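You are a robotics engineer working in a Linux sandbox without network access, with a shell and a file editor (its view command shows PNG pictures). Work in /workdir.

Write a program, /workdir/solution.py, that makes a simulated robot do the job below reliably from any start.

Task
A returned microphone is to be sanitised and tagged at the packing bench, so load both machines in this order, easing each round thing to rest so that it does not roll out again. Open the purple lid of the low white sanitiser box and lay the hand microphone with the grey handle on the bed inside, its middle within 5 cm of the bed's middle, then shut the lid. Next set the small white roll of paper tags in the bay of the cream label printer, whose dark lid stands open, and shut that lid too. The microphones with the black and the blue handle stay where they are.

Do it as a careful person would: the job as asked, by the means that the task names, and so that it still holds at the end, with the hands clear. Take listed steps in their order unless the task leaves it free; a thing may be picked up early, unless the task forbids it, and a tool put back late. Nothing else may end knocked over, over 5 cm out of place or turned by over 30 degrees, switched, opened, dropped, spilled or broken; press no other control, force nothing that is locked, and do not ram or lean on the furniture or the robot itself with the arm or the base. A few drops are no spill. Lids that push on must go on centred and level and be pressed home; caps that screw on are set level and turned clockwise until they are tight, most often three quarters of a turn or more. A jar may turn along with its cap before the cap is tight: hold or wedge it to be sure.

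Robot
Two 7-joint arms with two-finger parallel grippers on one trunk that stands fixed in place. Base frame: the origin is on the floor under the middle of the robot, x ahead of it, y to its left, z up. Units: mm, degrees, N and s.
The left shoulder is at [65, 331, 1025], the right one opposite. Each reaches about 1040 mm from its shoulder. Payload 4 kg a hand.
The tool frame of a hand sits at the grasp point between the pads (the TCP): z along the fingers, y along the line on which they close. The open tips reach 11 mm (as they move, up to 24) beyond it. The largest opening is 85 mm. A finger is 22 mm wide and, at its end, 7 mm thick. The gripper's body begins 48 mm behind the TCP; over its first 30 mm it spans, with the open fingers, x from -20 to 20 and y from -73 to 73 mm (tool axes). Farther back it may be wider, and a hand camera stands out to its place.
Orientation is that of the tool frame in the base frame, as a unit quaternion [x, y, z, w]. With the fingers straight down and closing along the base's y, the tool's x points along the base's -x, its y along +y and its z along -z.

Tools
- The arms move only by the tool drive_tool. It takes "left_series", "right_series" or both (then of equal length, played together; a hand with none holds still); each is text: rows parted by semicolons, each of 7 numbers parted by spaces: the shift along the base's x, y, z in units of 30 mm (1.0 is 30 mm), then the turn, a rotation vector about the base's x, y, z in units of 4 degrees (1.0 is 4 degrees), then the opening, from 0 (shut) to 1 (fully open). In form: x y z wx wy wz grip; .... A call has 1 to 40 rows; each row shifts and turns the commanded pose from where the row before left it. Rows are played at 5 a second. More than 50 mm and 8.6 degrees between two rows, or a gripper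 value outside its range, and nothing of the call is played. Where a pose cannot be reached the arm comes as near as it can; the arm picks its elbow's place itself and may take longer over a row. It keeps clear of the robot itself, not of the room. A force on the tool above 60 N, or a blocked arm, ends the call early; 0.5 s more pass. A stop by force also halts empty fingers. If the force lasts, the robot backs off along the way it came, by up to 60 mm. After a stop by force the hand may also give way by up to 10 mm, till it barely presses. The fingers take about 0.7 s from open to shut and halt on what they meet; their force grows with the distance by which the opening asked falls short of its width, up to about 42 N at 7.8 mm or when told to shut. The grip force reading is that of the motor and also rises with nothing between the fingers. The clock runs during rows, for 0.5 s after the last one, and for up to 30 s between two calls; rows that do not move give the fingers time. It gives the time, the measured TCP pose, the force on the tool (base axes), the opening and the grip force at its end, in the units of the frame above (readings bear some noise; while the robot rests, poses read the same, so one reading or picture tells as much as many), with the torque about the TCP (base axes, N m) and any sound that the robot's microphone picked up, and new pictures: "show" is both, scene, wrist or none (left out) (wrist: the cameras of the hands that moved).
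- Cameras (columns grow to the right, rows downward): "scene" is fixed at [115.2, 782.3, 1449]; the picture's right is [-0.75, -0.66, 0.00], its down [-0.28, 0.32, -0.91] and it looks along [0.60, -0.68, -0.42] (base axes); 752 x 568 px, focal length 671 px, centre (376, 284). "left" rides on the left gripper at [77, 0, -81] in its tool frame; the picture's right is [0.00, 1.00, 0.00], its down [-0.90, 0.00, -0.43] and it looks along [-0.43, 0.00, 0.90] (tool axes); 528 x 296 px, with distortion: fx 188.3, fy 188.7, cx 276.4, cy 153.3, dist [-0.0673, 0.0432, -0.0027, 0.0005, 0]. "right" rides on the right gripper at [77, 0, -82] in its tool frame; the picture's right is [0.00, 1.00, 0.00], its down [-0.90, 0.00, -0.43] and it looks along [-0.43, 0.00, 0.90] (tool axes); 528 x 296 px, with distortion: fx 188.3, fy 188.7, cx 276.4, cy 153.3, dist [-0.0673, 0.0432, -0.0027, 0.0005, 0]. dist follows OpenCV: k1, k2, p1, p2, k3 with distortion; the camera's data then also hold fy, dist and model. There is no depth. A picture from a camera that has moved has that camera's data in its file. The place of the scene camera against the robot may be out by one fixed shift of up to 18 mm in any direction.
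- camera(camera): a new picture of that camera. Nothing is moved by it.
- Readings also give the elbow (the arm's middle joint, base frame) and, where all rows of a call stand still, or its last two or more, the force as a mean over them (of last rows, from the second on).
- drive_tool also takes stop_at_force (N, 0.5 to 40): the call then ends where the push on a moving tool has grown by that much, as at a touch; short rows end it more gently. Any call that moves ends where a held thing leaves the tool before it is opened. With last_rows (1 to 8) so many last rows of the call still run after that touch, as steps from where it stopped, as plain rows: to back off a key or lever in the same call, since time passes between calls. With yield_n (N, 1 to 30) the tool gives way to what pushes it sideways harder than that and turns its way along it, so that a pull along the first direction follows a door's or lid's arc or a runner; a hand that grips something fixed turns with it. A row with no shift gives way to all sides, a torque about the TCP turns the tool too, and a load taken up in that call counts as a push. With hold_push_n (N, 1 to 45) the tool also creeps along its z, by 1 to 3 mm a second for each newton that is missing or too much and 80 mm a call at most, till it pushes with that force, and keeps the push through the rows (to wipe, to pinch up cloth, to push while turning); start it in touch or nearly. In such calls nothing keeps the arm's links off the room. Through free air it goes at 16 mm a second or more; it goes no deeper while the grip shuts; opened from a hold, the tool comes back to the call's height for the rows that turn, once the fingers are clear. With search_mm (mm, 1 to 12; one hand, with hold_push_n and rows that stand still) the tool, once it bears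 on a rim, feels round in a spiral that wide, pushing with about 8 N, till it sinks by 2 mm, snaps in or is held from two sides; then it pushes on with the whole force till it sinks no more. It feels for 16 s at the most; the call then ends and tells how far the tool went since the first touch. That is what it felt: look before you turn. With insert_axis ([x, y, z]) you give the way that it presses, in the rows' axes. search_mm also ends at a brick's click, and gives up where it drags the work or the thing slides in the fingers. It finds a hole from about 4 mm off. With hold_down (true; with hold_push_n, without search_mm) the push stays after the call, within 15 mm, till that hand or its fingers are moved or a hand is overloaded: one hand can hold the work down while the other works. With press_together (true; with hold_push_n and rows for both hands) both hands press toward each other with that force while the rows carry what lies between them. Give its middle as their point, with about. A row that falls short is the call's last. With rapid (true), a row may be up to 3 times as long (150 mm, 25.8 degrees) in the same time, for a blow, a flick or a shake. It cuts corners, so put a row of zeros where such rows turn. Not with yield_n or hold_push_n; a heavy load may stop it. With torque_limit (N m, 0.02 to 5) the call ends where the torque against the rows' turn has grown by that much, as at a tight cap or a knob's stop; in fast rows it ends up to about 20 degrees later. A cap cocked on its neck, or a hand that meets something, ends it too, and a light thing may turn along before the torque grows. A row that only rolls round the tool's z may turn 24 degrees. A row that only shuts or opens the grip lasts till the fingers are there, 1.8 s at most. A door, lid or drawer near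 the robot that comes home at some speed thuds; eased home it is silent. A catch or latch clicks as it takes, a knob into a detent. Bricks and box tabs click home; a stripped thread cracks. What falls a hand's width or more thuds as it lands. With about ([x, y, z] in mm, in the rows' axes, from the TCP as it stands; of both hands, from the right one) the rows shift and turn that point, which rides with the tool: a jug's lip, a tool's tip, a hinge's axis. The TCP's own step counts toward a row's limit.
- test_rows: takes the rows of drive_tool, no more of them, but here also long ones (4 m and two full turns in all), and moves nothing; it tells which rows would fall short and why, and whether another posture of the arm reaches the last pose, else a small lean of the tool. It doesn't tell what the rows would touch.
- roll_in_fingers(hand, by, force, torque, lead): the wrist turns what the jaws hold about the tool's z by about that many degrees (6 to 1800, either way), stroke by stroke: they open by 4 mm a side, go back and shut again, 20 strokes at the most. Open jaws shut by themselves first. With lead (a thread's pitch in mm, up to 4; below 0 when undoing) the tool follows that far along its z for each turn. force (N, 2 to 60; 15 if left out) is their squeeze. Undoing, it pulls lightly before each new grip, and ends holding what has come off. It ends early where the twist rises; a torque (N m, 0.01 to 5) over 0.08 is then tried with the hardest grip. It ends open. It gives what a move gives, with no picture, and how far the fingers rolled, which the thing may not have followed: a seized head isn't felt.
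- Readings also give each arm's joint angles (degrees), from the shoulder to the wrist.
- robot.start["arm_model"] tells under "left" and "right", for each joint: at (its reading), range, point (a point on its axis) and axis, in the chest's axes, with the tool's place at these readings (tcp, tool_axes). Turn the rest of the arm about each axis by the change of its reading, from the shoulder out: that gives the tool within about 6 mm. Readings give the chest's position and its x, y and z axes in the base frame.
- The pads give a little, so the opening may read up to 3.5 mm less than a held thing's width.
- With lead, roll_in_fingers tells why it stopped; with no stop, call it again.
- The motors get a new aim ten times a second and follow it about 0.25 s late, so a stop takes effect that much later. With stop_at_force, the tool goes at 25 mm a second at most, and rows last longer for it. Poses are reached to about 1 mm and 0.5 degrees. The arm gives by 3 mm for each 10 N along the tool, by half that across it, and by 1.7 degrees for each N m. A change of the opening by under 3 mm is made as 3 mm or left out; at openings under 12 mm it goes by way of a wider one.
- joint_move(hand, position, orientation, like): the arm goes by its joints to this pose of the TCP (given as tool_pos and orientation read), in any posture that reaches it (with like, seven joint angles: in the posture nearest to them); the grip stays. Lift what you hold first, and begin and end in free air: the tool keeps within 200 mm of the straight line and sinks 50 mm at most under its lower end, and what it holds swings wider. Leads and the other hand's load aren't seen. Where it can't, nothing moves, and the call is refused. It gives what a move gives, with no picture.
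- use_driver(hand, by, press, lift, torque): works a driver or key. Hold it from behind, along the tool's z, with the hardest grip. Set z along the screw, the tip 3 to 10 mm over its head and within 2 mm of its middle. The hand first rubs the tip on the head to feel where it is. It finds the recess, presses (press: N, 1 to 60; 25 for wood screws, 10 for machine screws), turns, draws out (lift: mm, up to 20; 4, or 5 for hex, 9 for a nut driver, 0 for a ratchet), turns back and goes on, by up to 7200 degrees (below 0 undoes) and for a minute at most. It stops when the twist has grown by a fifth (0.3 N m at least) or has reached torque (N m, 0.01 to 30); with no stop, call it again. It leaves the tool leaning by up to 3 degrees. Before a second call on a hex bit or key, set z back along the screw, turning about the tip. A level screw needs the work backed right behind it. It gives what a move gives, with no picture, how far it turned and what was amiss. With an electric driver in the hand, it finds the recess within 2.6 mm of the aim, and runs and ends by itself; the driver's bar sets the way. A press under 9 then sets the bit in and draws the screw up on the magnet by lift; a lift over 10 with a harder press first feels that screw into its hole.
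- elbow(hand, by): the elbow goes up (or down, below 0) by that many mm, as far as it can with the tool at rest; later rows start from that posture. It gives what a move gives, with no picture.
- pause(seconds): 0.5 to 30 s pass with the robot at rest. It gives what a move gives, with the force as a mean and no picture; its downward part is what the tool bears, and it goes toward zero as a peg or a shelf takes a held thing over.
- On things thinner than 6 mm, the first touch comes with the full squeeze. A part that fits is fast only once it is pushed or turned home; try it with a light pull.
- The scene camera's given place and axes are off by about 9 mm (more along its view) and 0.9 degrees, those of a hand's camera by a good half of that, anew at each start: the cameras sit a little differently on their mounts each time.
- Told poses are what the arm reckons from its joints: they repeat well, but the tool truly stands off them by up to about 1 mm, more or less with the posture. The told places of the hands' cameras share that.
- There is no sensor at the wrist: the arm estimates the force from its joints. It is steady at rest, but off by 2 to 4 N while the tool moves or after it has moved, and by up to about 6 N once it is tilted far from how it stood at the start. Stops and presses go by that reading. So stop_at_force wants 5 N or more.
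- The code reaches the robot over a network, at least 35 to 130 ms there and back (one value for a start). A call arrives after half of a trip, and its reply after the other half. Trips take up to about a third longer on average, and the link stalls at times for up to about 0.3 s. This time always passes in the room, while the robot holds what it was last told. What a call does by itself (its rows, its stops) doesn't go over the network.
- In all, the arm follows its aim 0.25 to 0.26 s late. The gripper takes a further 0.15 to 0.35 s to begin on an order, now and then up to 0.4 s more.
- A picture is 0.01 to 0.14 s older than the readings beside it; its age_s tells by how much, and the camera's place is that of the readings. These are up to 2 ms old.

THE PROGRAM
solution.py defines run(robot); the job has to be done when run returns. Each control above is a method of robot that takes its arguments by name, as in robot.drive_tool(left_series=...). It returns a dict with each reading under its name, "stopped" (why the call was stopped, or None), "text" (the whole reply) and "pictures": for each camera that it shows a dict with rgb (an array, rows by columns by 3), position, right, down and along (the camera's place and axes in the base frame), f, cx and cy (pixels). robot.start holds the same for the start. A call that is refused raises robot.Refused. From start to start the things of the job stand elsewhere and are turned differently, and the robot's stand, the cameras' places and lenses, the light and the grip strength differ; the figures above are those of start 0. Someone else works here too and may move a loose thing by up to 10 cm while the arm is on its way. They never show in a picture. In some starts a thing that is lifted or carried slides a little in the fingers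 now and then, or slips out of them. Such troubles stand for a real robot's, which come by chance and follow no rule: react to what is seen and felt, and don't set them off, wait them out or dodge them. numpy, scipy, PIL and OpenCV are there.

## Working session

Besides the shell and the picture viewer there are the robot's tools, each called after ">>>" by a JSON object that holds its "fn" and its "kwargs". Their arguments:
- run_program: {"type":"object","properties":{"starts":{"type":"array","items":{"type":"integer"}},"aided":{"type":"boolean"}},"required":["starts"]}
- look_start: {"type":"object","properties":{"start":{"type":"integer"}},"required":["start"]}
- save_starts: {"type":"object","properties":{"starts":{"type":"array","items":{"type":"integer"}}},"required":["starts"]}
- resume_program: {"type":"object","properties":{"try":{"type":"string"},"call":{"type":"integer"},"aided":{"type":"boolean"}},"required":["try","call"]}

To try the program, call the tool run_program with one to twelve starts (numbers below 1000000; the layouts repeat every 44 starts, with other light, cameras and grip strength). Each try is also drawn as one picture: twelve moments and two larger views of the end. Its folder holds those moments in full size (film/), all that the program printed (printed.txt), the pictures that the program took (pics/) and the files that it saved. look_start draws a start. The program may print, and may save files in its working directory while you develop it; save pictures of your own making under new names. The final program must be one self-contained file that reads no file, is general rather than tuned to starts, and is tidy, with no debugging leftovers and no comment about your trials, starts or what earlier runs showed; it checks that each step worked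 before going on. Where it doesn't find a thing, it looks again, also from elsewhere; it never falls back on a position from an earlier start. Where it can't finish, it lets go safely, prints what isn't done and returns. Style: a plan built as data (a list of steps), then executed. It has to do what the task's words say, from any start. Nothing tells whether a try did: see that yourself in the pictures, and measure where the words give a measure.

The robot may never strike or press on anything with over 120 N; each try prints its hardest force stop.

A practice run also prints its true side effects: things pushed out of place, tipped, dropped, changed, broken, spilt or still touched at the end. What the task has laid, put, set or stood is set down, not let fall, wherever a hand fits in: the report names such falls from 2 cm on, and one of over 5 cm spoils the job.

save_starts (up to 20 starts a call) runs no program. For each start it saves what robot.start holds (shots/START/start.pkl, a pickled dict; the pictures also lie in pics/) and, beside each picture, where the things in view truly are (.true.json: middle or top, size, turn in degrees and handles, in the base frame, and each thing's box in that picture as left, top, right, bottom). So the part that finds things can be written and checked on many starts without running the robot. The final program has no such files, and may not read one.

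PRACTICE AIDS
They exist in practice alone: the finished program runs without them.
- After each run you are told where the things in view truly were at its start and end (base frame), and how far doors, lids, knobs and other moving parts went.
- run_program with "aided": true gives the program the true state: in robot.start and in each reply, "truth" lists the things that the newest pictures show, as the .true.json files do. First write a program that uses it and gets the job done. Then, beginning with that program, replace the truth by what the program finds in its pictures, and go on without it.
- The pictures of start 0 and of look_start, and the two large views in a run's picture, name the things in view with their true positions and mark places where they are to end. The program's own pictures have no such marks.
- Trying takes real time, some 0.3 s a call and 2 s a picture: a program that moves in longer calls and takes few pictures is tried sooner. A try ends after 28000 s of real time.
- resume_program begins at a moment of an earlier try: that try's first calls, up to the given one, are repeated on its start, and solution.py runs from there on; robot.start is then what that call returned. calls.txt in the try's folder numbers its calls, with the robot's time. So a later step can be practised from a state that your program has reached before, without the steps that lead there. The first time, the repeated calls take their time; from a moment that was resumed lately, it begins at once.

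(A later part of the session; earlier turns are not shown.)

>>> {"fn": "run_program", "kwargs": {"starts": [102,103,104,105,106,107,108,109,110,111], "aided": true}}

```text
start 102: the program ran to its end; ended at 245 s after 103 calls; force stops 0; side effects: none; picture: runs/012_start102/film.png
truly, at the start (base frame, mm): microphone sanitiser lid middle [879.0, 410.0, 966.0], turned to -0.0 degrees (shut 0.0, open 100.0); hand microphone middle [648.0, 557.0, 902.0], turned -90.0 degrees; tag roll middle [594.0, -99.0, 895.0], turned 103.0 degrees; label printer roll bay top [900.0, -130.0, 942.0], turned -90.0 degrees; label printer lid middle [986.0, -130.0, 992.0], turned to 100.0 degrees (shut 0.0, open 100.0); battery pack middle [500.0, 200.0, 890.0], turned -90.0 degrees; battery pack middle [500.0, 90.0, 890.0], turned -80.0 degrees; uncrimped badge middle [510.0, -270.0, 883.0], turned -90.0 degrees; uncrimped badge middle [510.0, -340.0, 883.0], turned -90.0 degrees; hand microphone middle [490.0, 431.0, 902.0], turned -80.0 degrees; field recorder record key middle [626.0, 95.0, 917.0], slid to -0.0 (shut 0.0, open 3.0); field recorder  switch middle [619.0, 160.0, 919.0], turned to -7.0 degrees (shut -7.0, open 7.0)
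truly, at the end (base frame, mm): microphone sanitiser lid middle [879.0, 410.0, 966.0], turned to -0.0 degrees (shut 0.0, open 100.0); tag roll middle [899.0, -129.0, 957.0], turned 93.0 degrees; label printer roll bay top [900.0, -130.0, 942.0], turned -90.0 degrees; label printer lid middle [897.0, -130.0, 971.0], turned to -0.0 degrees (shut 0.0, open 100.0); battery pack middle [500.0, 200.0, 890.0], turned -90.0 degrees; uncrimped badge middle [510.0, -270.0, 883.0], turned -90.0 degrees; uncrimped badge middle [510.0, -340.0, 883.0], turned -90.0 degrees; hand microphone middle [490.0, 431.0, 902.0], turned -80.0 degrees; field recorder  switch middle [619.0, 160.0, 919.0], turned to -7.0 degrees (shut -7.0, open 7.0); battery pack middle [500.0, 90.0, 890.0], turned -80.0 degrees; uncrimped badge middle [510.0, -410.0, 883.0], turned -90.0 degrees; badge press lever middle [758.0, -370.0, 1120.0], turned to -42.0 degrees (shut -42.0, open 0.0); hand microphone middle [560.0, 441.0, 902.0], turned -85.0 degrees; field recorder record key middle [626.0, 95.0, 917.0], slid to -0.0 (shut 0.0, open 3.0); field recorder battery lid middle [731.0, 123.0, 936.0], turned to -0.0 degrees (shut 0.0, open 100.0); field recorder middle [707.0, 121.0, 904.0], turned -86.0 degrees
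truly, parts that move: microphone sanitiser lid turns from 0 (shut) to 100 (open) degrees: -0 at the start, -0 to 96.8 on the way, -0 at the end; label printer lid turns from 0 (shut) to 100 (open) degrees: 100 at the start, -0 to 100 on the way, -0 at the end; field recorder record key slides from 0 (shut) to 3 (open) mm: -0 at the start, -0 to -0 on the way, -0 at the end; field recorder  switch turns from -7 (shut) to 7 (open) degrees: -7 at the start, -7 to -7 on the way, -7 at the end; field recorder battery lid turns from 0 (shut) to 100 (open) degrees: -0 at the start, -0 to -0 on the way, -0 at the end; badge press lever turns from -42 (shut) to 0 (open) degrees: -42 at the start, -42 to -42 on the way, -42 at the end; microphone sanitiser start key slides from 0 (shut) to 3 (open) mm: -0 at the start, -0 to -0 on the way, -0 at the end; microphone sanitiser power switch turns from -7 (shut) to 7 (open) degrees: -7 at the start, -7 to -7 on the way, -7 at the end
Both machines are loaded and shut.

start 103: the program ran to its end; ended at 251 s after 103 calls; force stops 0; side effects: none; picture: runs/012_start103/film.png
truly, at the start (base frame, mm): microphone sanitiser lid middle [879.0, 410.0, 966.0], turned to -0.0 degrees (shut 0.0, open 100.0); hand microphone middle [670.0, 501.0, 902.0], turned -107.0 degrees; tag roll middle [591.0, -38.0, 895.0], turned -24.0 degrees; label printer roll bay top [900.0, -130.0, 942.0], turned -90.0 degrees; label printer lid middle [986.0, -130.0, 992.0], turned to 100.0 degrees (shut 0.0, open 100.0); battery pack middle [500.0, 90.0, 890.0], turned -80.0 degrees; uncrimped badge middle [510.0, -270.0, 883.0], turned -90.0 degrees; battery pack middle [500.0, 200.0, 890.0], turned -90.0 degrees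; field recorder record key middle [626.0, 95.0, 917.0], slid to -0.0 (shut 0.0, open 3.0); hand microphone middle [490.0, 431.0, 902.0], turned -80.0 degrees; uncrimped badge middle [510.0, -340.0, 883.0], turned -90.0 degrees; field recorder  switch middle [619.0, 160.0, 919.0], turned to -7.0 degrees (shut -7.0, open 7.0)
truly, at the end (base frame, mm): microphone sanitiser lid middle [879.0, 410.0, 966.0], turned to -0.0 degrees (shut 0.0, open 100.0); tag roll middle [901.0, -129.0, 957.0], turned -44.0 degrees; label printer roll bay top [900.0, -130.0, 942.0], turned -90.0 degrees; label printer lid middle [897.0, -130.0, 971.0], turned to -0.0 degrees (shut 0.0, open 100.0); battery pack middle [500.0, 200.0, 890.0], turned -90.0 degrees; uncrimped badge middle [510.0, -270.0, 883.0], turned -90.0 degrees; uncrimped badge middle [510.0, -340.0, 883.0], turned -90.0 degrees; hand microphone middle [490.0, 431.0, 902.0], turned -80.0 degrees; field recorder  switch middle [619.0, 160.0, 919.0], turned to -7.0 degrees (shut -7.0, open 7.0); battery pack middle [500.0, 90.0, 890.0], turned -80.0 degrees; uncrimped badge middle [510.0, -410.0, 883.0], turned -90.0 degrees; badge press lever middle [758.0, -370.0, 1120.0], turned to -42.0 degrees (shut -42.0, open 0.0); hand microphone middle [560.0, 441.0, 902.0], turned -85.0 degrees; field recorder record key middle [626.0, 95.0, 917.0], slid to -0.0 (shut 0.0, open 3.0); field recorder battery lid middle [731.0, 123.0, 936.0], turned to -0.0 degrees (shut 0.0, open 100.0); field recorder middle [707.0, 121.0, 904.0], turned -86.0 degrees
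truly, parts that move: microphone sanitiser lid turns from 0 (shut) to 100 (open) degrees: -0 at the start, -0 to 97.9 on the way, -0 at the end; label printer lid turns from 0 (shut) to 100 (open) degrees: 100 at the start, -0 to 100 on the way, -0 at the end; field recorder record key slides from 0 (shut) to 3 (open) mm: -0 at the start, -0 to -0 on the way, -0 at the end; field recorder  switch turns from -7 (shut) to 7 (open) degrees: -7 at the start, -7 to -7 on the way, -7 at the end; field recorder battery lid turns from 0 (shut) to 100 (open) degrees: -0 at the start, -0 to -0 on the way, -0 at the end; badge press lever turns from -42 (shut) to 0 (open) degrees: -42 at the start, -42 to -42 on the way, -42 at the end; microphone sanitiser start key slides from 0 (shut) to 3 (open) mm: -0 at the start, -0 to -0 on the way, -0 at the end; microphone sanitiser power switch turns from -7 (shut) to 7 (open) degrees: -7 at the start, -7 to -7 on the way, -7 at the end
Both machines are loaded and shut.

start 104: the program ran to its end; ended at 251 s after 103 calls; force stops 0; side effects: none; picture: runs/012_start104/film.png
truly, at the start (base frame, mm): microphone sanitiser lid middle [879.0, 410.0, 966.0], turned to -0.0 degrees (shut 0.0, open 100.0); hand microphone middle [661.0, 434.0, 902.0], turned 99.0 degrees; tag roll middle [580.0, -136.0, 895.0], turned -173.0 degrees; label printer roll bay top [900.0, -130.0, 942.0], turned -90.0 degrees; label printer lid middle [986.0, -130.0, 992.0], turned to 100.0 degrees (shut 0.0, open 100.0); battery pack middle [500.0, 200.0, 890.0], turned -90.0 degrees; hand microphone middle [490.0, 431.0, 902.0], turned -80.0 degrees; battery pack middle [500.0, 90.0, 890.0], turned -80.0 degrees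; hand microphone middle [560.0, 441.0, 902.0], turned -85.0 degrees; field recorder  switch middle [619.0, 160.0, 919.0], turned to -7.0 degrees (shut -7.0, open 7.0); uncrimped badge middle [510.0, -270.0, 883.0], turned -90.0 degrees; field recorder record key middle [626.0, 95.0, 917.0], slid to -0.0 (shut 0.0, open 3.0); uncrimped badge middle [510.0, -340.0, 883.0], turned -90.0 degrees; field recorder middle [707.0, 121.0, 904.0], turned -86.0 degrees
truly, at the end (base frame, mm): microphone sanitiser lid middle [879.0, 410.0, 966.0], turned to -0.0 degrees (shut 0.0, open 100.0); tag roll middle [900.0, -128.0, 957.0], turned -180.0 degrees; label printer roll bay top [900.0, -130.0, 942.0], turned -90.0 degrees; label printer lid middle [897.0, -130.0, 971.0], turned to -0.0 degrees (shut 0.0, open 100.0); battery pack middle [500.0, 200.0, 890.0], turned -90.0 degrees; uncrimped badge middle [510.0, -270.0, 883.0], turned -90.0 degrees; uncrimped badge middle [510.0, -340.0, 883.0], turned -90.0 degrees; hand microphone middle [490.0, 431.0, 902.0], turned -80.0 degrees; field recorder  switch middle [619.0, 160.0, 919.0], turned to -7.0 degrees (shut -7.0, open 7.0); battery pack middle [500.0, 90.0, 890.0], turned -80.0 degrees; uncrimped badge middle [510.0, -410.0, 883.0], turned -90.0 degrees; badge press lever middle [758.0, -370.0, 1120.0], turned to -42.0 degrees (shut -42.0, open 0.0); hand microphone middle [560.0, 441.0, 902.0], turned -85.0 degrees; field recorder record key middle [626.0, 95.0, 917.0], slid to -0.0 (shut 0.0, open 3.0); field recorder battery lid middle [731.0, 123.0, 936.0], turned to -0.0 degrees (shut 0.0, open 100.0); field recorder middle [707.0, 121.0, 904.0], turned -86.0 degrees
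truly, parts that move: microphone sanitiser lid turns from 0 (shut) to 100 (open) degrees: -0 at the start, -0 to 97 on the way, -0 at the end; label printer lid turns from 0 (shut) to 100 (open) degrees: 100 at the start, -0 to 100 on the way, -0 at the end; field recorder  switch turns from -7 (shut) to 7 (open) degrees: -7 at the start, -7 to -7 on the way, -7 at the end; field recorder record key slides from 0 (shut) to 3 (open) mm: -0 at the start, -0 to -0 on the way, -0 at the end; field recorder battery lid turns from 0 (shut) to 100 (open) degrees: -0 at the start, -0 to -0 on the way, -0 at the end; badge press lever turns from -42 (shut) to 0 (open) degrees: -42 at the start, -42 to -42 on the way, -42 at the end; microphone sanitiser start key slides from 0 (shut) to 3 (open) mm: -0 at the start, -0 to -0 on the way, -0 at the end; microphone sanitiser power switch turns from -7 (shut) to 7 (open) degrees: -7 at the start, -7 to -7 on the way, -7 at the end
Both machines are loaded and shut.

start 105: the program ran to its end; ended at 252 s after 103 calls; force stops 0; side effects: none; picture: runs/012_start105/film.png
truly, at the start (base frame, mm): microphone sanitiser lid middle [876.0, -366.0, 966.0], turned to -0.0 degrees (shut 0.0, open 100.0); hand microphone middle [669.0, -259.0, 902.0], turned -161.0 degrees; tag roll middle [288.0, -469.0, 895.0], turned -18.0 degrees; label printer roll bay top [509.0, -763.0, 942.0], turned -135.0 degrees; label printer lid middle [570.0, -824.0, 992.0], turned to 100.0 degrees (shut 0.0, open 100.0); field recorder record key middle [475.0, -410.0, 917.0], slid to -0.0 (shut 0.0, open 3.0); label printer power switch middle [463.0, -640.0, 944.0], turned to -7.0 degrees (shut -7.0, open 7.0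); field recorder battery lid middle [569.0, -465.0, 936.0], turned to -0.0 degrees (shut 0.0, open 100.0); field recorder  switch middle [516.0, -360.0, 919.0], turned to -7.0 degrees (shut -7.0, open 7.0); battery pack middle [382.0, -325.0, 890.0], turned -125.0 degrees; label printer print key middle [403.0, -686.0, 942.0], slid to -0.0 (shut 0.0, open 3.0); field recorder middle [550.0, -449.0, 904.0], turned -131.0 degrees; battery pack middle [460.0, -247.0, 890.0], turned -135.0 degrees; label printer middle [446.0, -700.0, 914.0], turned -135.0 degrees; badge press lever middle [239.0, -833.0, 1120.0], turned to -42.0 degrees (shut -42.0, open 0.0); uncrimped badge middle [135.0, -587.0, 883.0], turned -135.0 degrees
truly, at the end (base frame, mm): microphone sanitiser lid middle [876.0, -366.0, 966.0], turned to -0.0 degrees (shut 0.0, open 100.0); microphone sanitiser bed top [877.0, -367.0, 920.0], turned -135.0 degrees; label printer roll bay top [510.0, -763.0, 942.0], turned -135.0 degrees; label printer lid middle [507.0, -761.0, 971.0], turned to -0.0 degrees (shut 0.0, open 100.0); battery pack middle [460.0, -247.0, 890.0], turned -135.0 degrees; field recorder  switch middle [516.0, -360.0, 919.0], turned to -7.0 degrees (shut -7.0, open 7.0); battery pack middle [382.0, -325.0, 890.0], turned -125.0 degrees; field recorder record key middle [475.0, -410.0, 917.0], slid to -0.0 (shut 0.0, open 3.0); field recorder battery lid middle [569.0, -465.0, 936.0], turned to -0.0 degrees (shut 0.0, open 100.0); field recorder middle [550.0, -449.0, 904.0], turned -131.0 degrees; hand microphone middle [616.0, -77.0, 902.0], turned -125.0 degrees; hand microphone middle [673.0, -119.0, 902.0], turned -130.0 degrees; microphone sanitiser start key middle [746.0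, -336.0, 922.0], slid to -0.0 (shut 0.0, open 3.0)
truly, parts that move: microphone sanitiser lid turns from 0 (shut) to 100 (open) degrees: -0 at the start, -0 to 97 on the way, -0 at the end; label printer lid turns from 0 (shut) to 100 (open) degrees: 100 at the start, -0 to 100 on the way, -0 at the end; field recorder record key slides from 0 (shut) to 3 (open) mm: -0 at the start, -0 to -0 on the way, -0 at the end; label printer power switch turns from -7 (shut) to 7 (open) degrees: -7 at the start, -7 to -7 on the way, -7 at the end; field recorder battery lid turns from 0 (shut) to 100 (open) degrees: -0 at the start, -0 to -0 on the way, -0 at the end; field recorder  switch turns from -7 (shut) to 7 (open) degrees: -7 at the start, -7 to -7 on the way, -7 at the end; label printer print key slides from 0 (shut) to 3 (open) mm: -0 at the start, -0 to -0 on the way, -0 at the end; badge press lever turns from -42 (shut) to 0 (open) degrees: -42 at the start, -42 to -42 on the way, -42 at the end
Both machines are loaded and shut.

start 106: the program ran to its end; ended at 254 s after 103 calls; force stops 0; side effects: none; picture: runs/012_start106/film.png
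truly, at the start (base frame, mm): microphone sanitiser lid middle [879.0, 410.0, 966.0], turned to -0.0 degrees (shut 0.0, open 100.0); hand microphone middle [644.0, 504.0, 902.0], turned -104.0 degrees; tag roll middle [527.0, -160.0, 895.0], turned -109.0 degrees; label printer roll bay top [900.0, -130.0, 942.0], turned -90.0 degrees; label printer lid middle [986.0, -130.0, 992.0], turned to 100.0 degrees (shut 0.0, open 100.0); battery pack middle [500.0, 90.0, 890.0], turned -80.0 degrees; battery pack middle [500.0, 200.0, 890.0], turned -90.0 degrees; uncrimped badge middle [510.0, -270.0, 883.0], turned -90.0 degrees; field recorder record key middle [626.0, 95.0, 917.0], slid to -0.0 (shut 0.0, open 3.0); hand microphone middle [490.0, 431.0, 902.0], turned -80.0 degrees; uncrimped badge middle [510.0, -340.0, 883.0], turned -90.0 degrees; field recorder  switch middle [619.0, 160.0, 919.0], turned to -7.0 degrees (shut -7.0, open 7.0)
truly, at the end (base frame, mm): microphone sanitiser lid middle [879.0, 410.0, 966.0], turned to -0.0 degrees (shut 0.0, open 100.0); tag roll middle [899.0, -128.0, 957.0], turned -118.0 degrees; label printer roll bay top [900.0, -130.0, 942.0], turned -90.0 degrees; label printer lid middle [897.0, -130.0, 971.0], turned to -0.0 degrees (shut 0.0, open 100.0); battery pack middle [500.0, 200.0, 890.0], turned -90.0 degrees; uncrimped badge middle [510.0, -270.0, 883.0], turned -90.0 degrees; uncrimped badge middle [510.0, -340.0, 883.0], turned -90.0 degrees; hand microphone middle [490.0, 431.0, 902.0], turned -80.0 degrees; field recorder  switch middle [619.0, 160.0, 919.0], turned to -7.0 degrees (shut -7.0, open 7.0); battery pack middle [500.0, 90.0, 890.0], turned -80.0 degrees; badge press lever middle [758.0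, -370.0, 1120.0], turned to -42.0 degrees (shut -42.0, open 0.0); uncrimped badge middle [510.0, -410.0, 883.0], turned -90.0 degrees; hand microphone middle [560.0, 441.0, 902.0], turned -85.0 degrees; field recorder record key middle [626.0, 95.0, 917.0], slid to -0.0 (shut 0.0, open 3.0); field recorder battery lid middle [731.0, 123.0, 936.0], turned to -0.0 degrees (shut 0.0, open 100.0); field recorder middle [707.0, 121.0, 904.0], turned -86.0 degrees
truly, parts that move: microphone sanitiser lid turns from 0 (shut) to 100 (open) degrees: -0 at the start, -0 to 97.4 on the way, -0 at the end; label printer lid turns from 0 (shut) to 100 (open) degrees: 100 at the start, -0 to 100 on the way, -0 at the end; field recorder record key slides from 0 (shut) to 3 (open) mm: -0 at the start, -0 to -0 on the way, -0 at the end; field recorder  switch turns from -7 (shut) to 7 (open) degrees: -7 at the start, -7 to -7 on the way, -7 at the end; field recorder battery lid turns from 0 (shut) to 100 (open) degrees: -0 at the start, -0 to -0 on the way, -0 at the end; badge press lever turns from -42 (shut) to 0 (open) degrees: -42 at the start, -42 to -42 on the way, -42 at the end; microphone sanitiser start key slides from 0 (shut) to 3 (open) mm: -0 at the start, -0 to -0 on the way, -0 at the end; microphone sanitiser power switch turns from -7 (shut) to 7 (open) degrees: -7 at the start, -7 to -7 on the way, -7 at the end
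Both machines are loaded and shut.

start 107: the program ran to its end; ended at 260 s after 103 calls; force stops 0; side effects: none; picture: runs/012_start107/film.png
truly, at the start (base frame, mm): microphone sanitiser lid middle [879.0, 460.0, 966.0], turned to -0.0 degrees (shut 0.0, open 100.0); hand microphone middle [651.0, 400.0, 902.0], turned 93.0 degrees; tag roll middle [557.0, -19.0, 895.0], turned 29.0 degrees; label printer roll bay top [900.0, -80.0, 942.0], turned -90.0 degrees; label printer lid middle [986.0, -80.0, 992.0], turned to 100.0 degrees (shut 0.0, open 100.0); uncrimped badge middle [510.0, -220.0, 883.0], turned -90.0 degrees; uncrimped badge middle [510.0, -290.0, 883.0], turned -90.0 degrees; battery pack middle [500.0, 140.0, 890.0], turned -80.0 degrees; battery pack middle [500.0, 250.0, 890.0], turned -90.0 degrees; uncrimped badge middle [510.0, -360.0, 883.0], turned -90.0 degrees; field recorder record key middle [626.0, 145.0, 917.0], slid to -0.0 (shut 0.0, open 3.0)
truly, at the end (base frame, mm): microphone sanitiser lid middle [879.0, 460.0, 966.0], turned to -0.0 degrees (shut 0.0, open 100.0); tag roll middle [901.0, -83.0, 957.0], turned 18.0 degrees; label printer roll bay top [900.0, -81.0, 942.0], turned -90.0 degrees; label printer lid middle [897.0, -81.0, 971.0], turned to -0.0 degrees (shut 0.0, open 100.0); battery pack middle [500.0, 250.0, 890.0], turned -90.0 degrees; uncrimped badge middle [510.0, -220.0, 883.0], turned -90.0 degrees; uncrimped badge middle [510.0, -290.0, 883.0], turned -90.0 degrees; battery pack middle [500.0, 140.0, 890.0], turned -80.0 degrees; field recorder  switch middle [619.0, 210.0, 919.0], turned to -7.0 degrees (shut -7.0, open 7.0); uncrimped badge middle [510.0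, -360.0, 883.0], turned -90.0 degrees; badge press lever middle [758.0, -320.0, 1120.0], turned to -42.0 degrees (shut -42.0, open 0.0); field recorder record key middle [626.0, 145.0, 917.0], slid to -0.0 (shut 0.0, open 3.0); hand microphone middle [490.0, 481.0, 902.0], turned -80.0 degrees; hand microphone middle [560.0, 491.0, 902.0], turned -85.0 degrees; field recorder middle [707.0, 171.0, 904.0], turned -86.0 degrees; field recorder battery lid middle [731.0, 173.0, 936.0], turned to -0.0 degrees (shut 0.0, open 100.0)
truly, parts that move: microphone sanitiser lid turns from 0 (shut) to 100 (open) degrees: -0 at the start, -0 to 97.5 on the way, -0 at the end; label printer lid turns from 0 (shut) to 100 (open) degrees: 100 at the start, -0 to 100 on the way, -0 at the end; field recorder record key slides from 0 (shut) to 3 (open) mm: -0 at the start, -0 to -0 on the way, -0 at the end; field recorder  switch turns from -7 (shut) to 7 (open) degrees: -7 at the start, -7 to -7 on the way, -7 at the end; field recorder battery lid turns from 0 (shut) to 100 (open) degrees: -0 at the start, -0 to -0 on the way, -0 at the end; badge press lever turns from -42 (shut) to 0 (open) degrees: -42 at the start, -42 to -42 on the way, -42 at the end; microphone sanitiser start key slides from 0 (shut) to 3 (open) mm: -0 at the start, -0 to -0 on the way, -0 at the end; microphone sanitiser power switch turns from -7 (shut) to 7 (open) degrees: -7 at the start, -7 to -7 on the way, -7 at the end
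Both machines are loaded and shut.

start 108: the program ran to its end; ended at 265 s after 107 calls; force stops 0; side effects: none; picture: runs/012_start108/film.png
truly, at the start (base frame, mm): microphone sanitiser lid middle [876.0, -366.0, 966.0], turned to -0.0 degrees (shut 0.0, open 100.0); hand microphone middle [740.0, -177.0, 902.0], turned 50.0 degrees; tag roll middle [307.0, -437.0, 895.0], turned 70.0 degrees; label printer roll bay top [509.0, -763.0, 942.0], turned -135.0 degrees; label printer lid middle [570.0, -824.0, 992.0], turned to 100.0 degrees (shut 0.0, open 100.0); field recorder record key middle [475.0, -410.0, 917.0], slid to -0.0 (shut 0.0, open 3.0); battery pack middle [382.0, -325.0, 890.0], turned -125.0 degrees; hand microphone middle [616.0, -77.0, 902.0], turned -125.0 degrees; field recorder  switch middle [516.0, -360.0, 919.0], turned to -7.0 degrees (shut -7.0, open 7.0); label printer power switch middle [463.0, -640.0, 944.0], turned to -7.0 degrees (shut -7.0, open 7.0); field recorder battery lid middle [569.0, -465.0, 936.0], turned to -0.0 degrees (shut 0.0, open 100.0); label printer print key middle [403.0, -686.0, 942.0], slid to -0.0 (shut 0.0, open 3.0); field recorder middle [550.0, -449.0, 904.0], turned -131.0 degrees; hand microphone middle [673.0, -119.0, 902.0], turned -130.0 degrees; battery pack middle [460.0, -247.0, 890.0], turned -135.0 degrees; uncrimped badge middle [135.0, -587.0, 883.0], turned -135.0 degrees
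truly, at the end (base frame, mm): microphone sanitiser lid middle [876.0, -367.0, 966.0], turned to -0.0 degrees (shut 0.0, open 100.0); label printer roll bay top [509.0, -764.0, 942.0], turned -135.0 degrees; label printer lid middle [507.0, -762.0, 971.0], turned to -0.0 degrees (shut 0.0, open 100.0); battery pack middle [460.0, -247.0, 890.0], turned -135.0 degrees; field recorder  switch middle [516.0, -360.0, 919.0], turned to -7.0 degrees (shut -7.0, open 7.0); battery pack middle [382.0, -325.0, 890.0], turned -125.0 degrees; field recorder record key middle [475.0, -410.0, 917.0], slid to -0.0 (shut 0.0, open 3.0); field recorder battery lid middle [569.0, -465.0, 936.0], turned to -0.0 degrees (shut 0.0, open 100.0); field recorder middle [550.0, -449.0, 904.0], turned -131.0 degrees; hand microphone middle [616.0, -77.0, 902.0], turned -125.0 degrees; hand microphone middle [673.0, -119.0, 902.0], turned -130.0 degrees; microphone sanitiser start key middle [746.0, -336.0, 922.0], slid to -0.0 (shut 0.0, open 3.0)
truly, parts that move: microphone sanitiser lid turns from 0 (shut) to 100 (open) degrees: -0 at the start, -0 to 97.2 on the way, -0 at the end; label printer lid turns from 0 (shut) to 100 (open) degrees: 100 at the start, -0 to 100 on the way, -0 at the end; field recorder record key slides from 0 (shut) to 3 (open) mm: -0 at the start, -0 to -0 on the way, -0 at the end; field recorder  switch turns from -7 (shut) to 7 (open) degrees: -7 at the start, -7 to -7 on the way, -7 at the end; label printer power switch turns from -7 (shut) to 7 (open) degrees: -7 at the start, -7 to -7 on the way, -7 at the end; field recorder battery lid turns from 0 (shut) to 100 (open) degrees: -0 at the start, -0 to -0 on the way, -0 at the end; label printer print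 key slides from 0 (shut) to 3 (open) mm: -0 at the start, -0 to -0 on the way, -0 at the end; badge press lever turns from -42 (shut) to 0 (open) degrees: -42 at the start, -42 to -42 on the way, -42 at the end
Both machines are loaded and shut.

start 109: the program ran to its end; ended at 290 s after 119 calls; force stops 0; side effects: none; picture: runs/012_start109/film.png
truly, at the start (base frame, mm): microphone sanitiser lid middle [879.0, 410.0, 966.0], turned to -0.0 degrees (shut 0.0, open 100.0); hand microphone middle [674.0, 507.0, 902.0], turned 105.0 degrees; tag roll middle [590.0, -63.0, 895.0], turned -33.0 degrees; label printer roll bay top [900.0, -130.0, 942.0], turned -90.0 degrees; label printer lid middle [986.0, -130.0, 992.0], turned to 100.0 degrees (shut 0.0, open 100.0); battery pack middle [500.0, 200.0, 890.0], turned -90.0 degrees; battery pack middle [500.0, 90.0, 890.0], turned -80.0 degrees; hand microphone middle [490.0, 431.0, 902.0], turned -80.0 degrees; field recorder  switch middle [619.0, 160.0, 919.0], turned to -7.0 degrees (shut -7.0, open 7.0); hand microphone middle [560.0, 441.0, 902.0], turned -85.0 degrees; field recorder record key middle [626.0, 95.0, 917.0], slid to -0.0 (shut 0.0, open 3.0); uncrimped badge middle [510.0, -270.0, 883.0], turned -90.0 degrees; uncrimped badge middle [510.0, -340.0, 883.0], turned -90.0 degrees; field recorder middle [707.0, 121.0, 904.0], turned -86.0 degrees; field recorder battery lid middle [731.0, 123.0, 936.0], turned to -0.0 degrees (shut 0.0, open 100.0)
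truly, at the end (base frame, mm): microphone sanitiser lid middle [879.0, 410.0, 966.0], turned to -0.0 degrees (shut 0.0, open 100.0); tag roll middle [901.0, -131.0, 957.0], turned -53.0 degrees; label printer roll bay top [900.0, -130.0, 942.0], turned -90.0 degrees; label printer lid middle [897.0, -130.0, 971.0], turned to -0.0 degrees (shut 0.0, open 100.0); battery pack middle [500.0, 200.0, 890.0], turned -90.0 degrees; uncrimped badge middle [510.0, -270.0, 883.0], turned -90.0 degrees; uncrimped badge middle [510.0, -340.0, 883.0], turned -90.0 degrees; hand microphone middle [490.0, 431.0, 902.0], turned -80.0 degrees; field recorder  switch middle [619.0, 160.0, 919.0], turned to -7.0 degrees (shut -7.0, open 7.0); battery pack middle [500.0, 90.0, 890.0], turned -80.0 degrees; uncrimped badge middle [510.0, -410.0, 883.0], turned -90.0 degrees; badge press lever middle [758.0, -370.0, 1120.0], turned to -42.0 degrees (shut -42.0, open 0.0); hand microphone middle [560.0, 441.0, 902.0], turned -85.0 degrees; field recorder record key middle [626.0, 95.0, 917.0], slid to -0.0 (shut 0.0, open 3.0); field recorder battery lid middle [731.0, 123.0, 936.0], turned to -0.0 degrees (shut 0.0, open 100.0); field recorder middle [707.0, 121.0, 904.0], turned -86.0 degrees
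truly, parts that move: microphone sanitiser lid turns from 0 (shut) to 100 (open) degrees: -0 at the start, -0 to 97.3 on the way, -0 at the end; label printer lid turns from 0 (shut) to 100 (open) degrees: 100 at the start, -0 to 100 on the way, -0 at the end; field recorder  switch turns from -7 (shut) to 7 (open) degrees: -7 at the start, -7 to -7 on the way, -7 at the end; field recorder record key slides from 0 (shut) to 3 (open) mm: -0 at the start, -0 to -0 on the way, -0 at the end; field recorder battery lid turns from 0 (shut) to 100 (open) degrees: -0 at the start, -0 to -0 on the way, -0 at the end; badge press lever turns from -42 (shut) to 0 (open) degrees: -42 at the start, -42 to -42 on the way, -42 at the end; microphone sanitiser start key slides from 0 (shut) to 3 (open) mm: -0 at the start, -0 to -0 on the way, -0 at the end; microphone sanitiser power switch turns from -7 (shut) to 7 (open) degrees: -7 at the start, -7 to -7 on the way, -7 at the end
Could not lay the grey microphone on the bed: the grey microphone is no longer where it was seen.
Both machines are loaded and shut.

start 110: the program ran to its end; ended at 276 s after 118 calls; force stops 0; side effects: none; picture: runs/012_start110/film.png
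truly, at the start (base frame, mm): microphone sanitiser lid middle [879.0, 460.0, 966.0], turned to -0.0 degrees (shut 0.0, open 100.0); hand microphone middle [648.0, 430.0, 902.0], turned -76.0 degrees; tag roll middle [556.0, -101.0, 895.0], turned -10.0 degrees; label printer roll bay top [900.0, -80.0, 942.0], turned -90.0 degrees; label printer lid middle [986.0, -80.0, 992.0], turned to 100.0 degrees (shut 0.0, open 100.0); uncrimped badge middle [510.0, -220.0, 883.0], turned -90.0 degrees; battery pack middle [500.0, 140.0, 890.0], turned -80.0 degrees; battery pack middle [500.0, 250.0, 890.0], turned -90.0 degrees; uncrimped badge middle [510.0, -290.0, 883.0], turned -90.0 degrees; field recorder record key middle [626.0, 145.0, 917.0], slid to -0.0 (shut 0.0, open 3.0); field recorder  switch middle [619.0, 210.0, 919.0], turned to -7.0 degrees (shut -7.0, open 7.0); uncrimped badge middle [510.0, -360.0, 883.0], turned -90.0 degrees
truly, at the end (base frame, mm): microphone sanitiser lid middle [879.0, 460.0, 966.0], turned to -0.0 degrees (shut 0.0, open 100.0); tag roll middle [900.0, -80.0, 957.0], turned -17.0 degrees; label printer roll bay top [900.0, -80.0, 942.0], turned -90.0 degrees; label printer lid middle [897.0, -80.0, 971.0], turned to -0.0 degrees (shut 0.0, open 100.0); battery pack middle [500.0, 250.0, 890.0], turned -90.0 degrees; uncrimped badge middle [510.0, -220.0, 883.0], turned -90.0 degrees; uncrimped badge middle [510.0, -290.0, 883.0], turned -90.0 degrees; battery pack middle [500.0, 140.0, 890.0], turned -80.0 degrees; field recorder  switch middle [619.0, 210.0, 919.0], turned to -7.0 degrees (shut -7.0, open 7.0); uncrimped badge middle [510.0, -360.0, 883.0], turned -90.0 degrees; badge press lever middle [758.0, -320.0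, 1120.0], turned to -42.0 degrees (shut -42.0, open 0.0); field recorder record key middle [626.0, 145.0, 917.0], slid to -0.0 (shut 0.0, open 3.0); hand microphone middle [490.0, 481.0, 902.0], turned -80.0 degrees; hand microphone middle [560.0, 491.0, 902.0], turned -85.0 degrees; field recorder middle [707.0, 171.0, 904.0], turned -86.0 degrees; field recorder battery lid middle [731.0, 173.0, 936.0], turned to -0.0 degrees (shut 0.0, open 100.0)
truly, parts that move: microphone sanitiser lid turns from 0 (shut) to 100 (open) degrees: -0 at the start, -0 to 98 on the way, -0 at the end; label printer lid turns from 0 (shut) to 100 (open) degrees: 100 at the start, -0 to 100 on the way, -0 at the end; field recorder record key slides from 0 (shut) to 3 (open) mm: -0 at the start, -0 to -0 on the way, -0 at the end; field recorder  switch turns from -7 (shut) to 7 (open) degrees: -7 at the start, -7 to -7 on the way, -7 at the end; field recorder battery lid turns from 0 (shut) to 100 (open) degrees: -0 at the start, -0 to -0 on the way, -0 at the end; badge press lever turns from -42 (shut) to 0 (open) degrees: -42 at the start, -42 to -42 on the way, -42 at the end; microphone sanitiser start key slides from 0 (shut) to 3 (open) mm: -0 at the start, -0 to -0 on the way, -0 at the end; microphone sanitiser power switch turns from -7 (shut) to 7 (open) degrees: -7 at the start, -7 to -7 on the way, -7 at the end
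Could not set the tag roll in the bay: it slipped out of the right hand.
Both machines are loaded and shut.

start 111: the program ran to its end; ended at 252 s after 103 calls; force stops 0; side effects: none; picture: runs/012_start111/film.png
truly, at the start (base frame, mm): microphone sanitiser lid middle [879.0, 410.0, 966.0], turned to -0.0 degrees (shut 0.0, open 100.0); hand microphone middle [652.0, 485.0, 902.0], turned -81.0 degrees; tag roll middle [563.0, -177.0, 895.0], turned -41.0 degrees; label printer roll bay top [900.0, -130.0, 942.0], turned -90.0 degrees; label printer lid middle [986.0, -130.0, 992.0], turned to 100.0 degrees (shut 0.0, open 100.0); battery pack middle [500.0, 90.0, 890.0], turned -80.0 degrees; battery pack middle [500.0, 200.0, 890.0], turned -90.0 degrees; hand microphone middle [490.0, 431.0, 902.0], turned -80.0 degrees; field recorder  switch middle [619.0, 160.0, 919.0], turned to -7.0 degrees (shut -7.0, open 7.0); hand microphone middle [560.0, 441.0, 902.0], turned -85.0 degrees; field recorder record key middle [626.0, 95.0, 917.0], slid to -0.0 (shut 0.0, open 3.0); uncrimped badge middle [510.0, -270.0, 883.0], turned -90.0 degrees; uncrimped badge middle [510.0, -340.0, 883.0], turned -90.0 degrees
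truly, at the end (base frame, mm): microphone sanitiser lid middle [879.0, 410.0, 966.0], turned to -0.0 degrees (shut 0.0, open 100.0); tag roll middle [898.0, -128.0, 957.0], turned -54.0 degrees; label printer roll bay top [900.0, -130.0, 942.0], turned -90.0 degrees; label printer lid middle [897.0, -130.0, 971.0], turned to -0.0 degrees (shut 0.0, open 100.0); battery pack middle [500.0, 200.0, 890.0], turned -90.0 degrees; uncrimped badge middle [510.0, -270.0, 883.0], turned -90.0 degrees; uncrimped badge middle [510.0, -340.0, 883.0], turned -90.0 degrees; hand microphone middle [490.0, 431.0, 902.0], turned -80.0 degrees; field recorder  switch middle [619.0, 160.0, 919.0], turned to -7.0 degrees (shut -7.0, open 7.0); battery pack middle [500.0, 90.0, 890.0], turned -80.0 degrees; badge press lever middle [758.0, -370.0, 1120.0], turned to -42.0 degrees (shut -42.0, open 0.0); uncrimped badge middle [510.0, -410.0, 883.0], turned -90.0 degrees; hand microphone middle [560.0, 441.0, 902.0], turned -85.0 degrees; field recorder record key middle [626.0, 95.0, 917.0], slid to -0.0 (shut 0.0, open 3.0); field recorder battery lid middle [731.0, 123.0, 936.0], turned to -0.0 degrees (shut 0.0, open 100.0); field recorder middle [707.0, 121.0, 904.0], turned -86.0 degrees
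truly, parts that move: microphone sanitiser lid turns from 0 (shut) to 100 (open) degrees: -0 at the start, -0 to 97 on the way, -0 at the end; label printer lid turns from 0 (shut) to 100 (open) degrees: 100 at the start, -0 to 100 on the way, -0 at the end; field recorder  switch turns from -7 (shut) to 7 (open) degrees: -7 at the start, -7 to -7 on the way, -7 at the end; field recorder record key slides from 0 (shut) to 3 (open) mm: -0 at the start, -0 to -0 on the way, -0 at the end; field recorder battery lid turns from 0 (shut) to 100 (open) degrees: -0 at the start, -0 to -0 on the way, -0 at the end; badge press lever turns from -42 (shut) to 0 (open) degrees: -42 at the start, -42 to -42 on the way, -42 at the end; microphone sanitiser start key slides from 0 (shut) to 3 (open) mm: -0 at the start, -0 to -0 on the way, -0 at the end; microphone sanitiser power switch turns from -7 (shut) to 7 (open) degrees: -7 at the start, -7 to -7 on the way, -7 at the end
Both machines are loaded and shut.
```

```bash
cd /workdir && python dev/sum.py 012; cat dev/spy.py; cat dev/sum.py
```

```text
102 meas9 min1.00 ang2 S:0.90e4 S:0.88e2 S:0.72e4 S:none/0.52 S:1.00e1 S:0.92e0 S:none/0.44 S:none/0.36 BOTH
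103 meas9 min0.90 ang1 S:0.90e3 S:0.92e2 S:0.75e3 push:thud S:none/0.51 S:1.00e1 S:0.93e2 S:none/0.39 push:thud S:none/0.45 BOTH
104 meas9 min0.88 ang1 S:0.90e3 S:0.94e3 S:0.81e5 push:thud S:none/0.58 S:1.00e1 S:0.94e1 S:none/0.44 S:none/0.51 BOTH
105 meas9 min0.92 ang1 S:0.87e2 f:1.00m5 S:0.88e3 S:0.78e4 push:thud S:none/0.55 S:1.00e2 S:0.93e2 S:0.81e3 S:none/0.25 BOTH
106 meas9 min0.96 ang1 S:0.95e2 S:0.90e1 S:0.81e2 S:none/0.50 S:1.00e1 S:0.90e2 S:none/0.48 push:thud S:none/0.45 BOTH
107 meas9 min1.00 ang1 S:0.96e3 S:0.89e3 S:0.75e5 push:thud S:none/0.50 S:1.00e0 S:0.93e2 S:none/0.46 push:thud S:none/0.48 BOTH
108 meas9 min0.88 ang4 S:0.90e4 S:0.90e4 S:0.72e5 S:none/0.46 S:1.00e1 S:0.90e4 S:0.74e6 S:none/0.34 BOTH
109 meas9 min0.89 ang1 S:0.87e2 f:0.18m5 [the grey microphone is no longer where it was se] S:0.94e2 S:0.91e2 S:0.82e4 push:thud S:none/0.53 S:1.00e15 f:1.00m15 S:0.96e1 S:none/0.41 S:none/0.39 BOTH
110 meas9 min0.90 ang1 S:0.92e2 S:0.94e2 S:0.84e2 push:thud S:none/0.62 S:1.00e0 STOP:put [it slipped out of the right hand.] S:1.00e0 f:1.00m6 S:0.91e1 S:none/0.46 S:none/0.35 BOTH
111 meas9 min0.84 ang0 S:0.93e3 S:0.87e3 S:0.75e5 push:thud S:none/0.53 S:1.00e1 S:0.96e0 S:none/0.44 S:none/0.54 BOTH


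# ================= dev harness
import pickle, sys, time, traceback, inspect
np.set_printoptions(precision=1,suppress=True,linewidth=200)
I=lambda v:' '.join('%.0f'%x for x in v)
F=lambda v:' '.join('%.1f'%x for x in v)
G=lambda v:' '.join('%.2f'%x for x in v)
class Spy:
    def __init__(s, robot):
        s.r=robot; s.start=robot.start; s.Refused=robot.Refused; s.shots=[]; s.truth=robot.start.get('truth') or []; s.last=robot.start; s.n=0; s.hands={}
    def __getattr__(s,name):
        f=getattr(s.r,name)
        def call(**kw):
            s.n+=1; tag='.'.join([x.function for x in inspect.stack(0)[1:] if x.function not in('picture','look_at','move','call','<listcomp>','wrapped')][::-1][-3:]).replace('run.','').replace('real_','')
            tag=tag.split('<module>.')[-1]
            try: r=f(**kw)
            except s.r.Refused as e: print(f'#{s.n}',name,'REFUSED',e); raise
            if name=='camera':
                s.truth=r.get('truth') or []
                c=kw['camera']; d=dict(r['pictures'][c]); d.update(cam=c,tag=tag,truth=r.get('truth'),call=s.n,machine=STATE.get('m'),mount=HANDS[c].mount.copy(),station=STATE.get('st') and (STATE['st'].pose and (STATE['st'].pose.at,STATE['st'].pose.yaw,STATE['st'].angle)))
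                d.update(tcp=np.array(s.last[c+'_tool_pos']),quat=np.array(s.last[c+'_orientation']),width=s.last[c+'_width'])
                s.shots.append(d); print(f'#{s.n} pic {len(s.shots)-1} {c} {tag}')
            elif 't' in r:
                s.last=r; h=kw.get('hand') or ('left' if 'left_series' in kw else 'right')
                ex={k:v for k,v in r.items() if not k.startswith(('left_','right_','chest','left j','right j','stopped')) and k not in('t','text','truth','pictures')}
                print(f"#{s.n} t{r['t']:.0f} {h[0]}{name[0]} {tag} p {F(r[h+'_tool_pos'])} F {I(r[h+'_contact_force'])} w {r[h+'_width']} {r[h+'_gripper_force']:.0f} j {I(r[h+'_joint angles'])} el {I(r[h+'_elbow'])}",(r['stopped'] or '')[:75],ex or '')
            return r
        return call
STATE={}; HANDS={}
def hook(cls,name,after):
    f=getattr(cls,name)
    def wrapped(self,*a,**k):
        t=time.process_time(); r=f(self,*a,**k); after(self,r,time.process_time()-t,*a); return r
    setattr(cls,name,wrapped)
def terr(thing,pose):
    ts=[t for t in STATE['spy'].truth if t['name']==('tag roll' if thing is ROLL else 'hand microphone')]
    if pose is None: return 'None true '+str([(t['centre'],t['yaw'],t['tilt']) for t in ts])
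    s=f"at {F(pose.at)} yaw {pose.yaw:.0f} tilt {np.degrees(np.arccos(min(1,pose.axes[2,2]))):.0f}"
    if ts:
        t=min(ts,key=lambda t:np.linalg.norm(pose.at-t['centre'])); s+=f" ERR {F((pose.at-t['centre'])@turn(Z,pose.yaw))} yaw {wrap(pose.yaw-t['yaw']) if thing is not ROLL else 0:.0f} true tilt {t['tilt']}"
    return s
def merr(m,v):
    ts=[t for t in STATE['spy'].truth if t['name']==('microphone sanitiser lid' if m is SANITISER else 'label printer lid')]
    s=F(v[:4])
    if ts: t=ts[0]; s+=' ERR '+F(np.array(v[:4])-[*t['pivot'][:2],np.degrees(np.arctan2(-t['axis'][0],t['axis'][1])),t['now']])
    return s
hook(Hand,'__init__',lambda s,r,t,*a:HANDS.__setitem__(s.name,s))
hook(Machine,'spot',lambda s,r,t,*a:print(f'   spot {s.name} {r[0]:.2f} {merr(s,r[1])} cpu {t:.1f}'))
hook(Machine,'measure',lambda s,r,t,*a:print(f'   measure {s.name} {r[0]:.2f} {merr(s,r[1])} cpu {t:.1f}'))
def _note(s,r,t,v):
    STATE['st']=s; STATE['m']=s.machine.name
    if len(v)>4: print('   calibrated',merr(s.machine,v),'mount',G(v[4:]))
hook(Station,'note',_note)
hook(Thing,'settle',lambda s,r,t,*a:STATE.setdefault('c',[]).append(r))
def tonesof(picture,pose):
    handle, head = (picture.tones(pose.place(list(product(np.linspace(*span, 6), ys, [z])))) for span, ys, z in [((-60, 20), range(-6, 7, 3), 8), ((46, 66), range(-10, 11, 5), 17)])
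    if min(len(handle),len(head))<10: return 'hidden'
    c=handle-np.median(head,0); return f'q{np.quantile(c[:,0],.2):.2f} h{np.median(c[:,1]):.2f}'
def _sight(s,r,t,p,*a):
    c=sorted(STATE.pop('c'),key=lambda e:-e[0].mean()); seen=[]; txt=[]
    for sh,q in c:
        if all(np.linalg.norm(q.at-o.at)+abs(wrap(q.yaw-o.yaw))>15 for o in seen): seen.append(q); txt.append(f"{sh.mean():.2f}({I(q.at)})"+(tonesof(p,q) if s is MICROPHONE else ''))
    print(f'   sight {terr(s,r)} cpu {t:.1f} | '+' '.join(txt[:4]))
hook(Thing,'sight',_sight)
hook(Thing,'follow',lambda s,r,t,p,g,*a:print(f"   follow {G((c:=STATE.pop('c')[-1])[0])} moved {np.linalg.norm(c[1].at-g.at):.1f} {terr(s,r)}"))
def _grip(s,r,t,lying,p):
    hold,rel,seat=r; g=lying.carry(hold); L=lambda q:np.degrees(np.arccos(min(1,-q.axes[2,2])))
    print(f'   grip hold {F(hold.at)} take lean {L(g):.0f} hd {wrap(g.yaw-s.pose.yaw):.0f} cost {s.awkwardness(g,lying,75):.1f} put lean {L(rel):.0f} hd {wrap(rel.yaw-s.pose.yaw):.0f} cost {s.awkwardness(rel,seat,10):.1f} cpu {t:.1f}')
hook(Station,'choose_grip',_grip)
real_run=run
def run(robot):
    out=sys.stdout; sys.stdout=f=open('log.txt','w'); r=STATE['spy']=Spy(robot)
    try: real_run(r)
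    except Exception: traceback.print_exc(file=f); print('CRASH')
    finally:
        pickle.dump(r.shots,open('shots.pkl','wb')); f.close(); sys.stdout=out
        print(''.join(l[:170] for l in open('log.txt') if l.startswith(('Could','Not done','Both','CRASH'))))
import sys,glob,re
for r in sorted(glob.glob('/workdir/runs/'+sys.argv[1]+'*'),key=lambda r:int(r.split('start')[-1])):
    L=open(r+'/log.txt').read().split('\n'); out=[]
    ms=[float(l.split()[2]) for l in L if l.startswith('   measure')]
    ae=[abs(float(l.split('ERR')[1].split()[3])) for l in L if l.startswith('   measure') and 'ERR' in l]
    for i,l in enumerate(L):
        if l.startswith('   sight'):
            c=re.findall(r'(\d\.\d\d)\(([^)]*)\)(\S* ?h?-?\d?\.?\d*)',l.split('|')[1])
            if 'None' in l.split('|')[0]: out.append('S:none/'+c[0][0])
            else:
                at=[float(x) for x in l.split()[2:5]]
                mine=[x for x in c if sum(abs(float(a)-b) for a,b in zip(x[1].split(),at))<4]
                e=l.split('ERR')[1].split()[:3] if 'ERR' in l else []
                out.append('S:'+(mine[0][0] if mine else '?')+('e%.0f'%sum(float(x)**2 for x in e)**.5 if e else ''))
        elif l.startswith('   follow'):
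            w=l.split(); m=w.index('moved'); s=max(map(float,w[1:m]))
            if s<.85 or float(w[m+1])>4: out.append(f'f:{s:.2f}m{float(w[m+1]):.0f}')
        elif l.startswith('Could'): out.append('['+l.split(': ',1)[1][:48]+']')
        elif l.startswith(('Not done','CRASH','Both')): out.append(l[:4].upper())
        elif 'heard' in l: out.append(l.split()[3].split('.')[-1][:4]+':'+l.split("'heard': ")[1][1:-2])
        elif 'stopped' in l and not re.search(r'load.put.*as much|pull_lid.*left the|push_lid.*as much',l): out.append('STOP:'+l.split()[3].split('.')[-1])
    n=lambda k:sum(k in l and 'w 0.0' not in l and 'pic' not in l for l in L)
    print(r.split('start')[-1],f'meas{len(ms)} min{min(ms+[1]):.2f} ang{max(ae+[0]):.0f}',' '.join(out))
```

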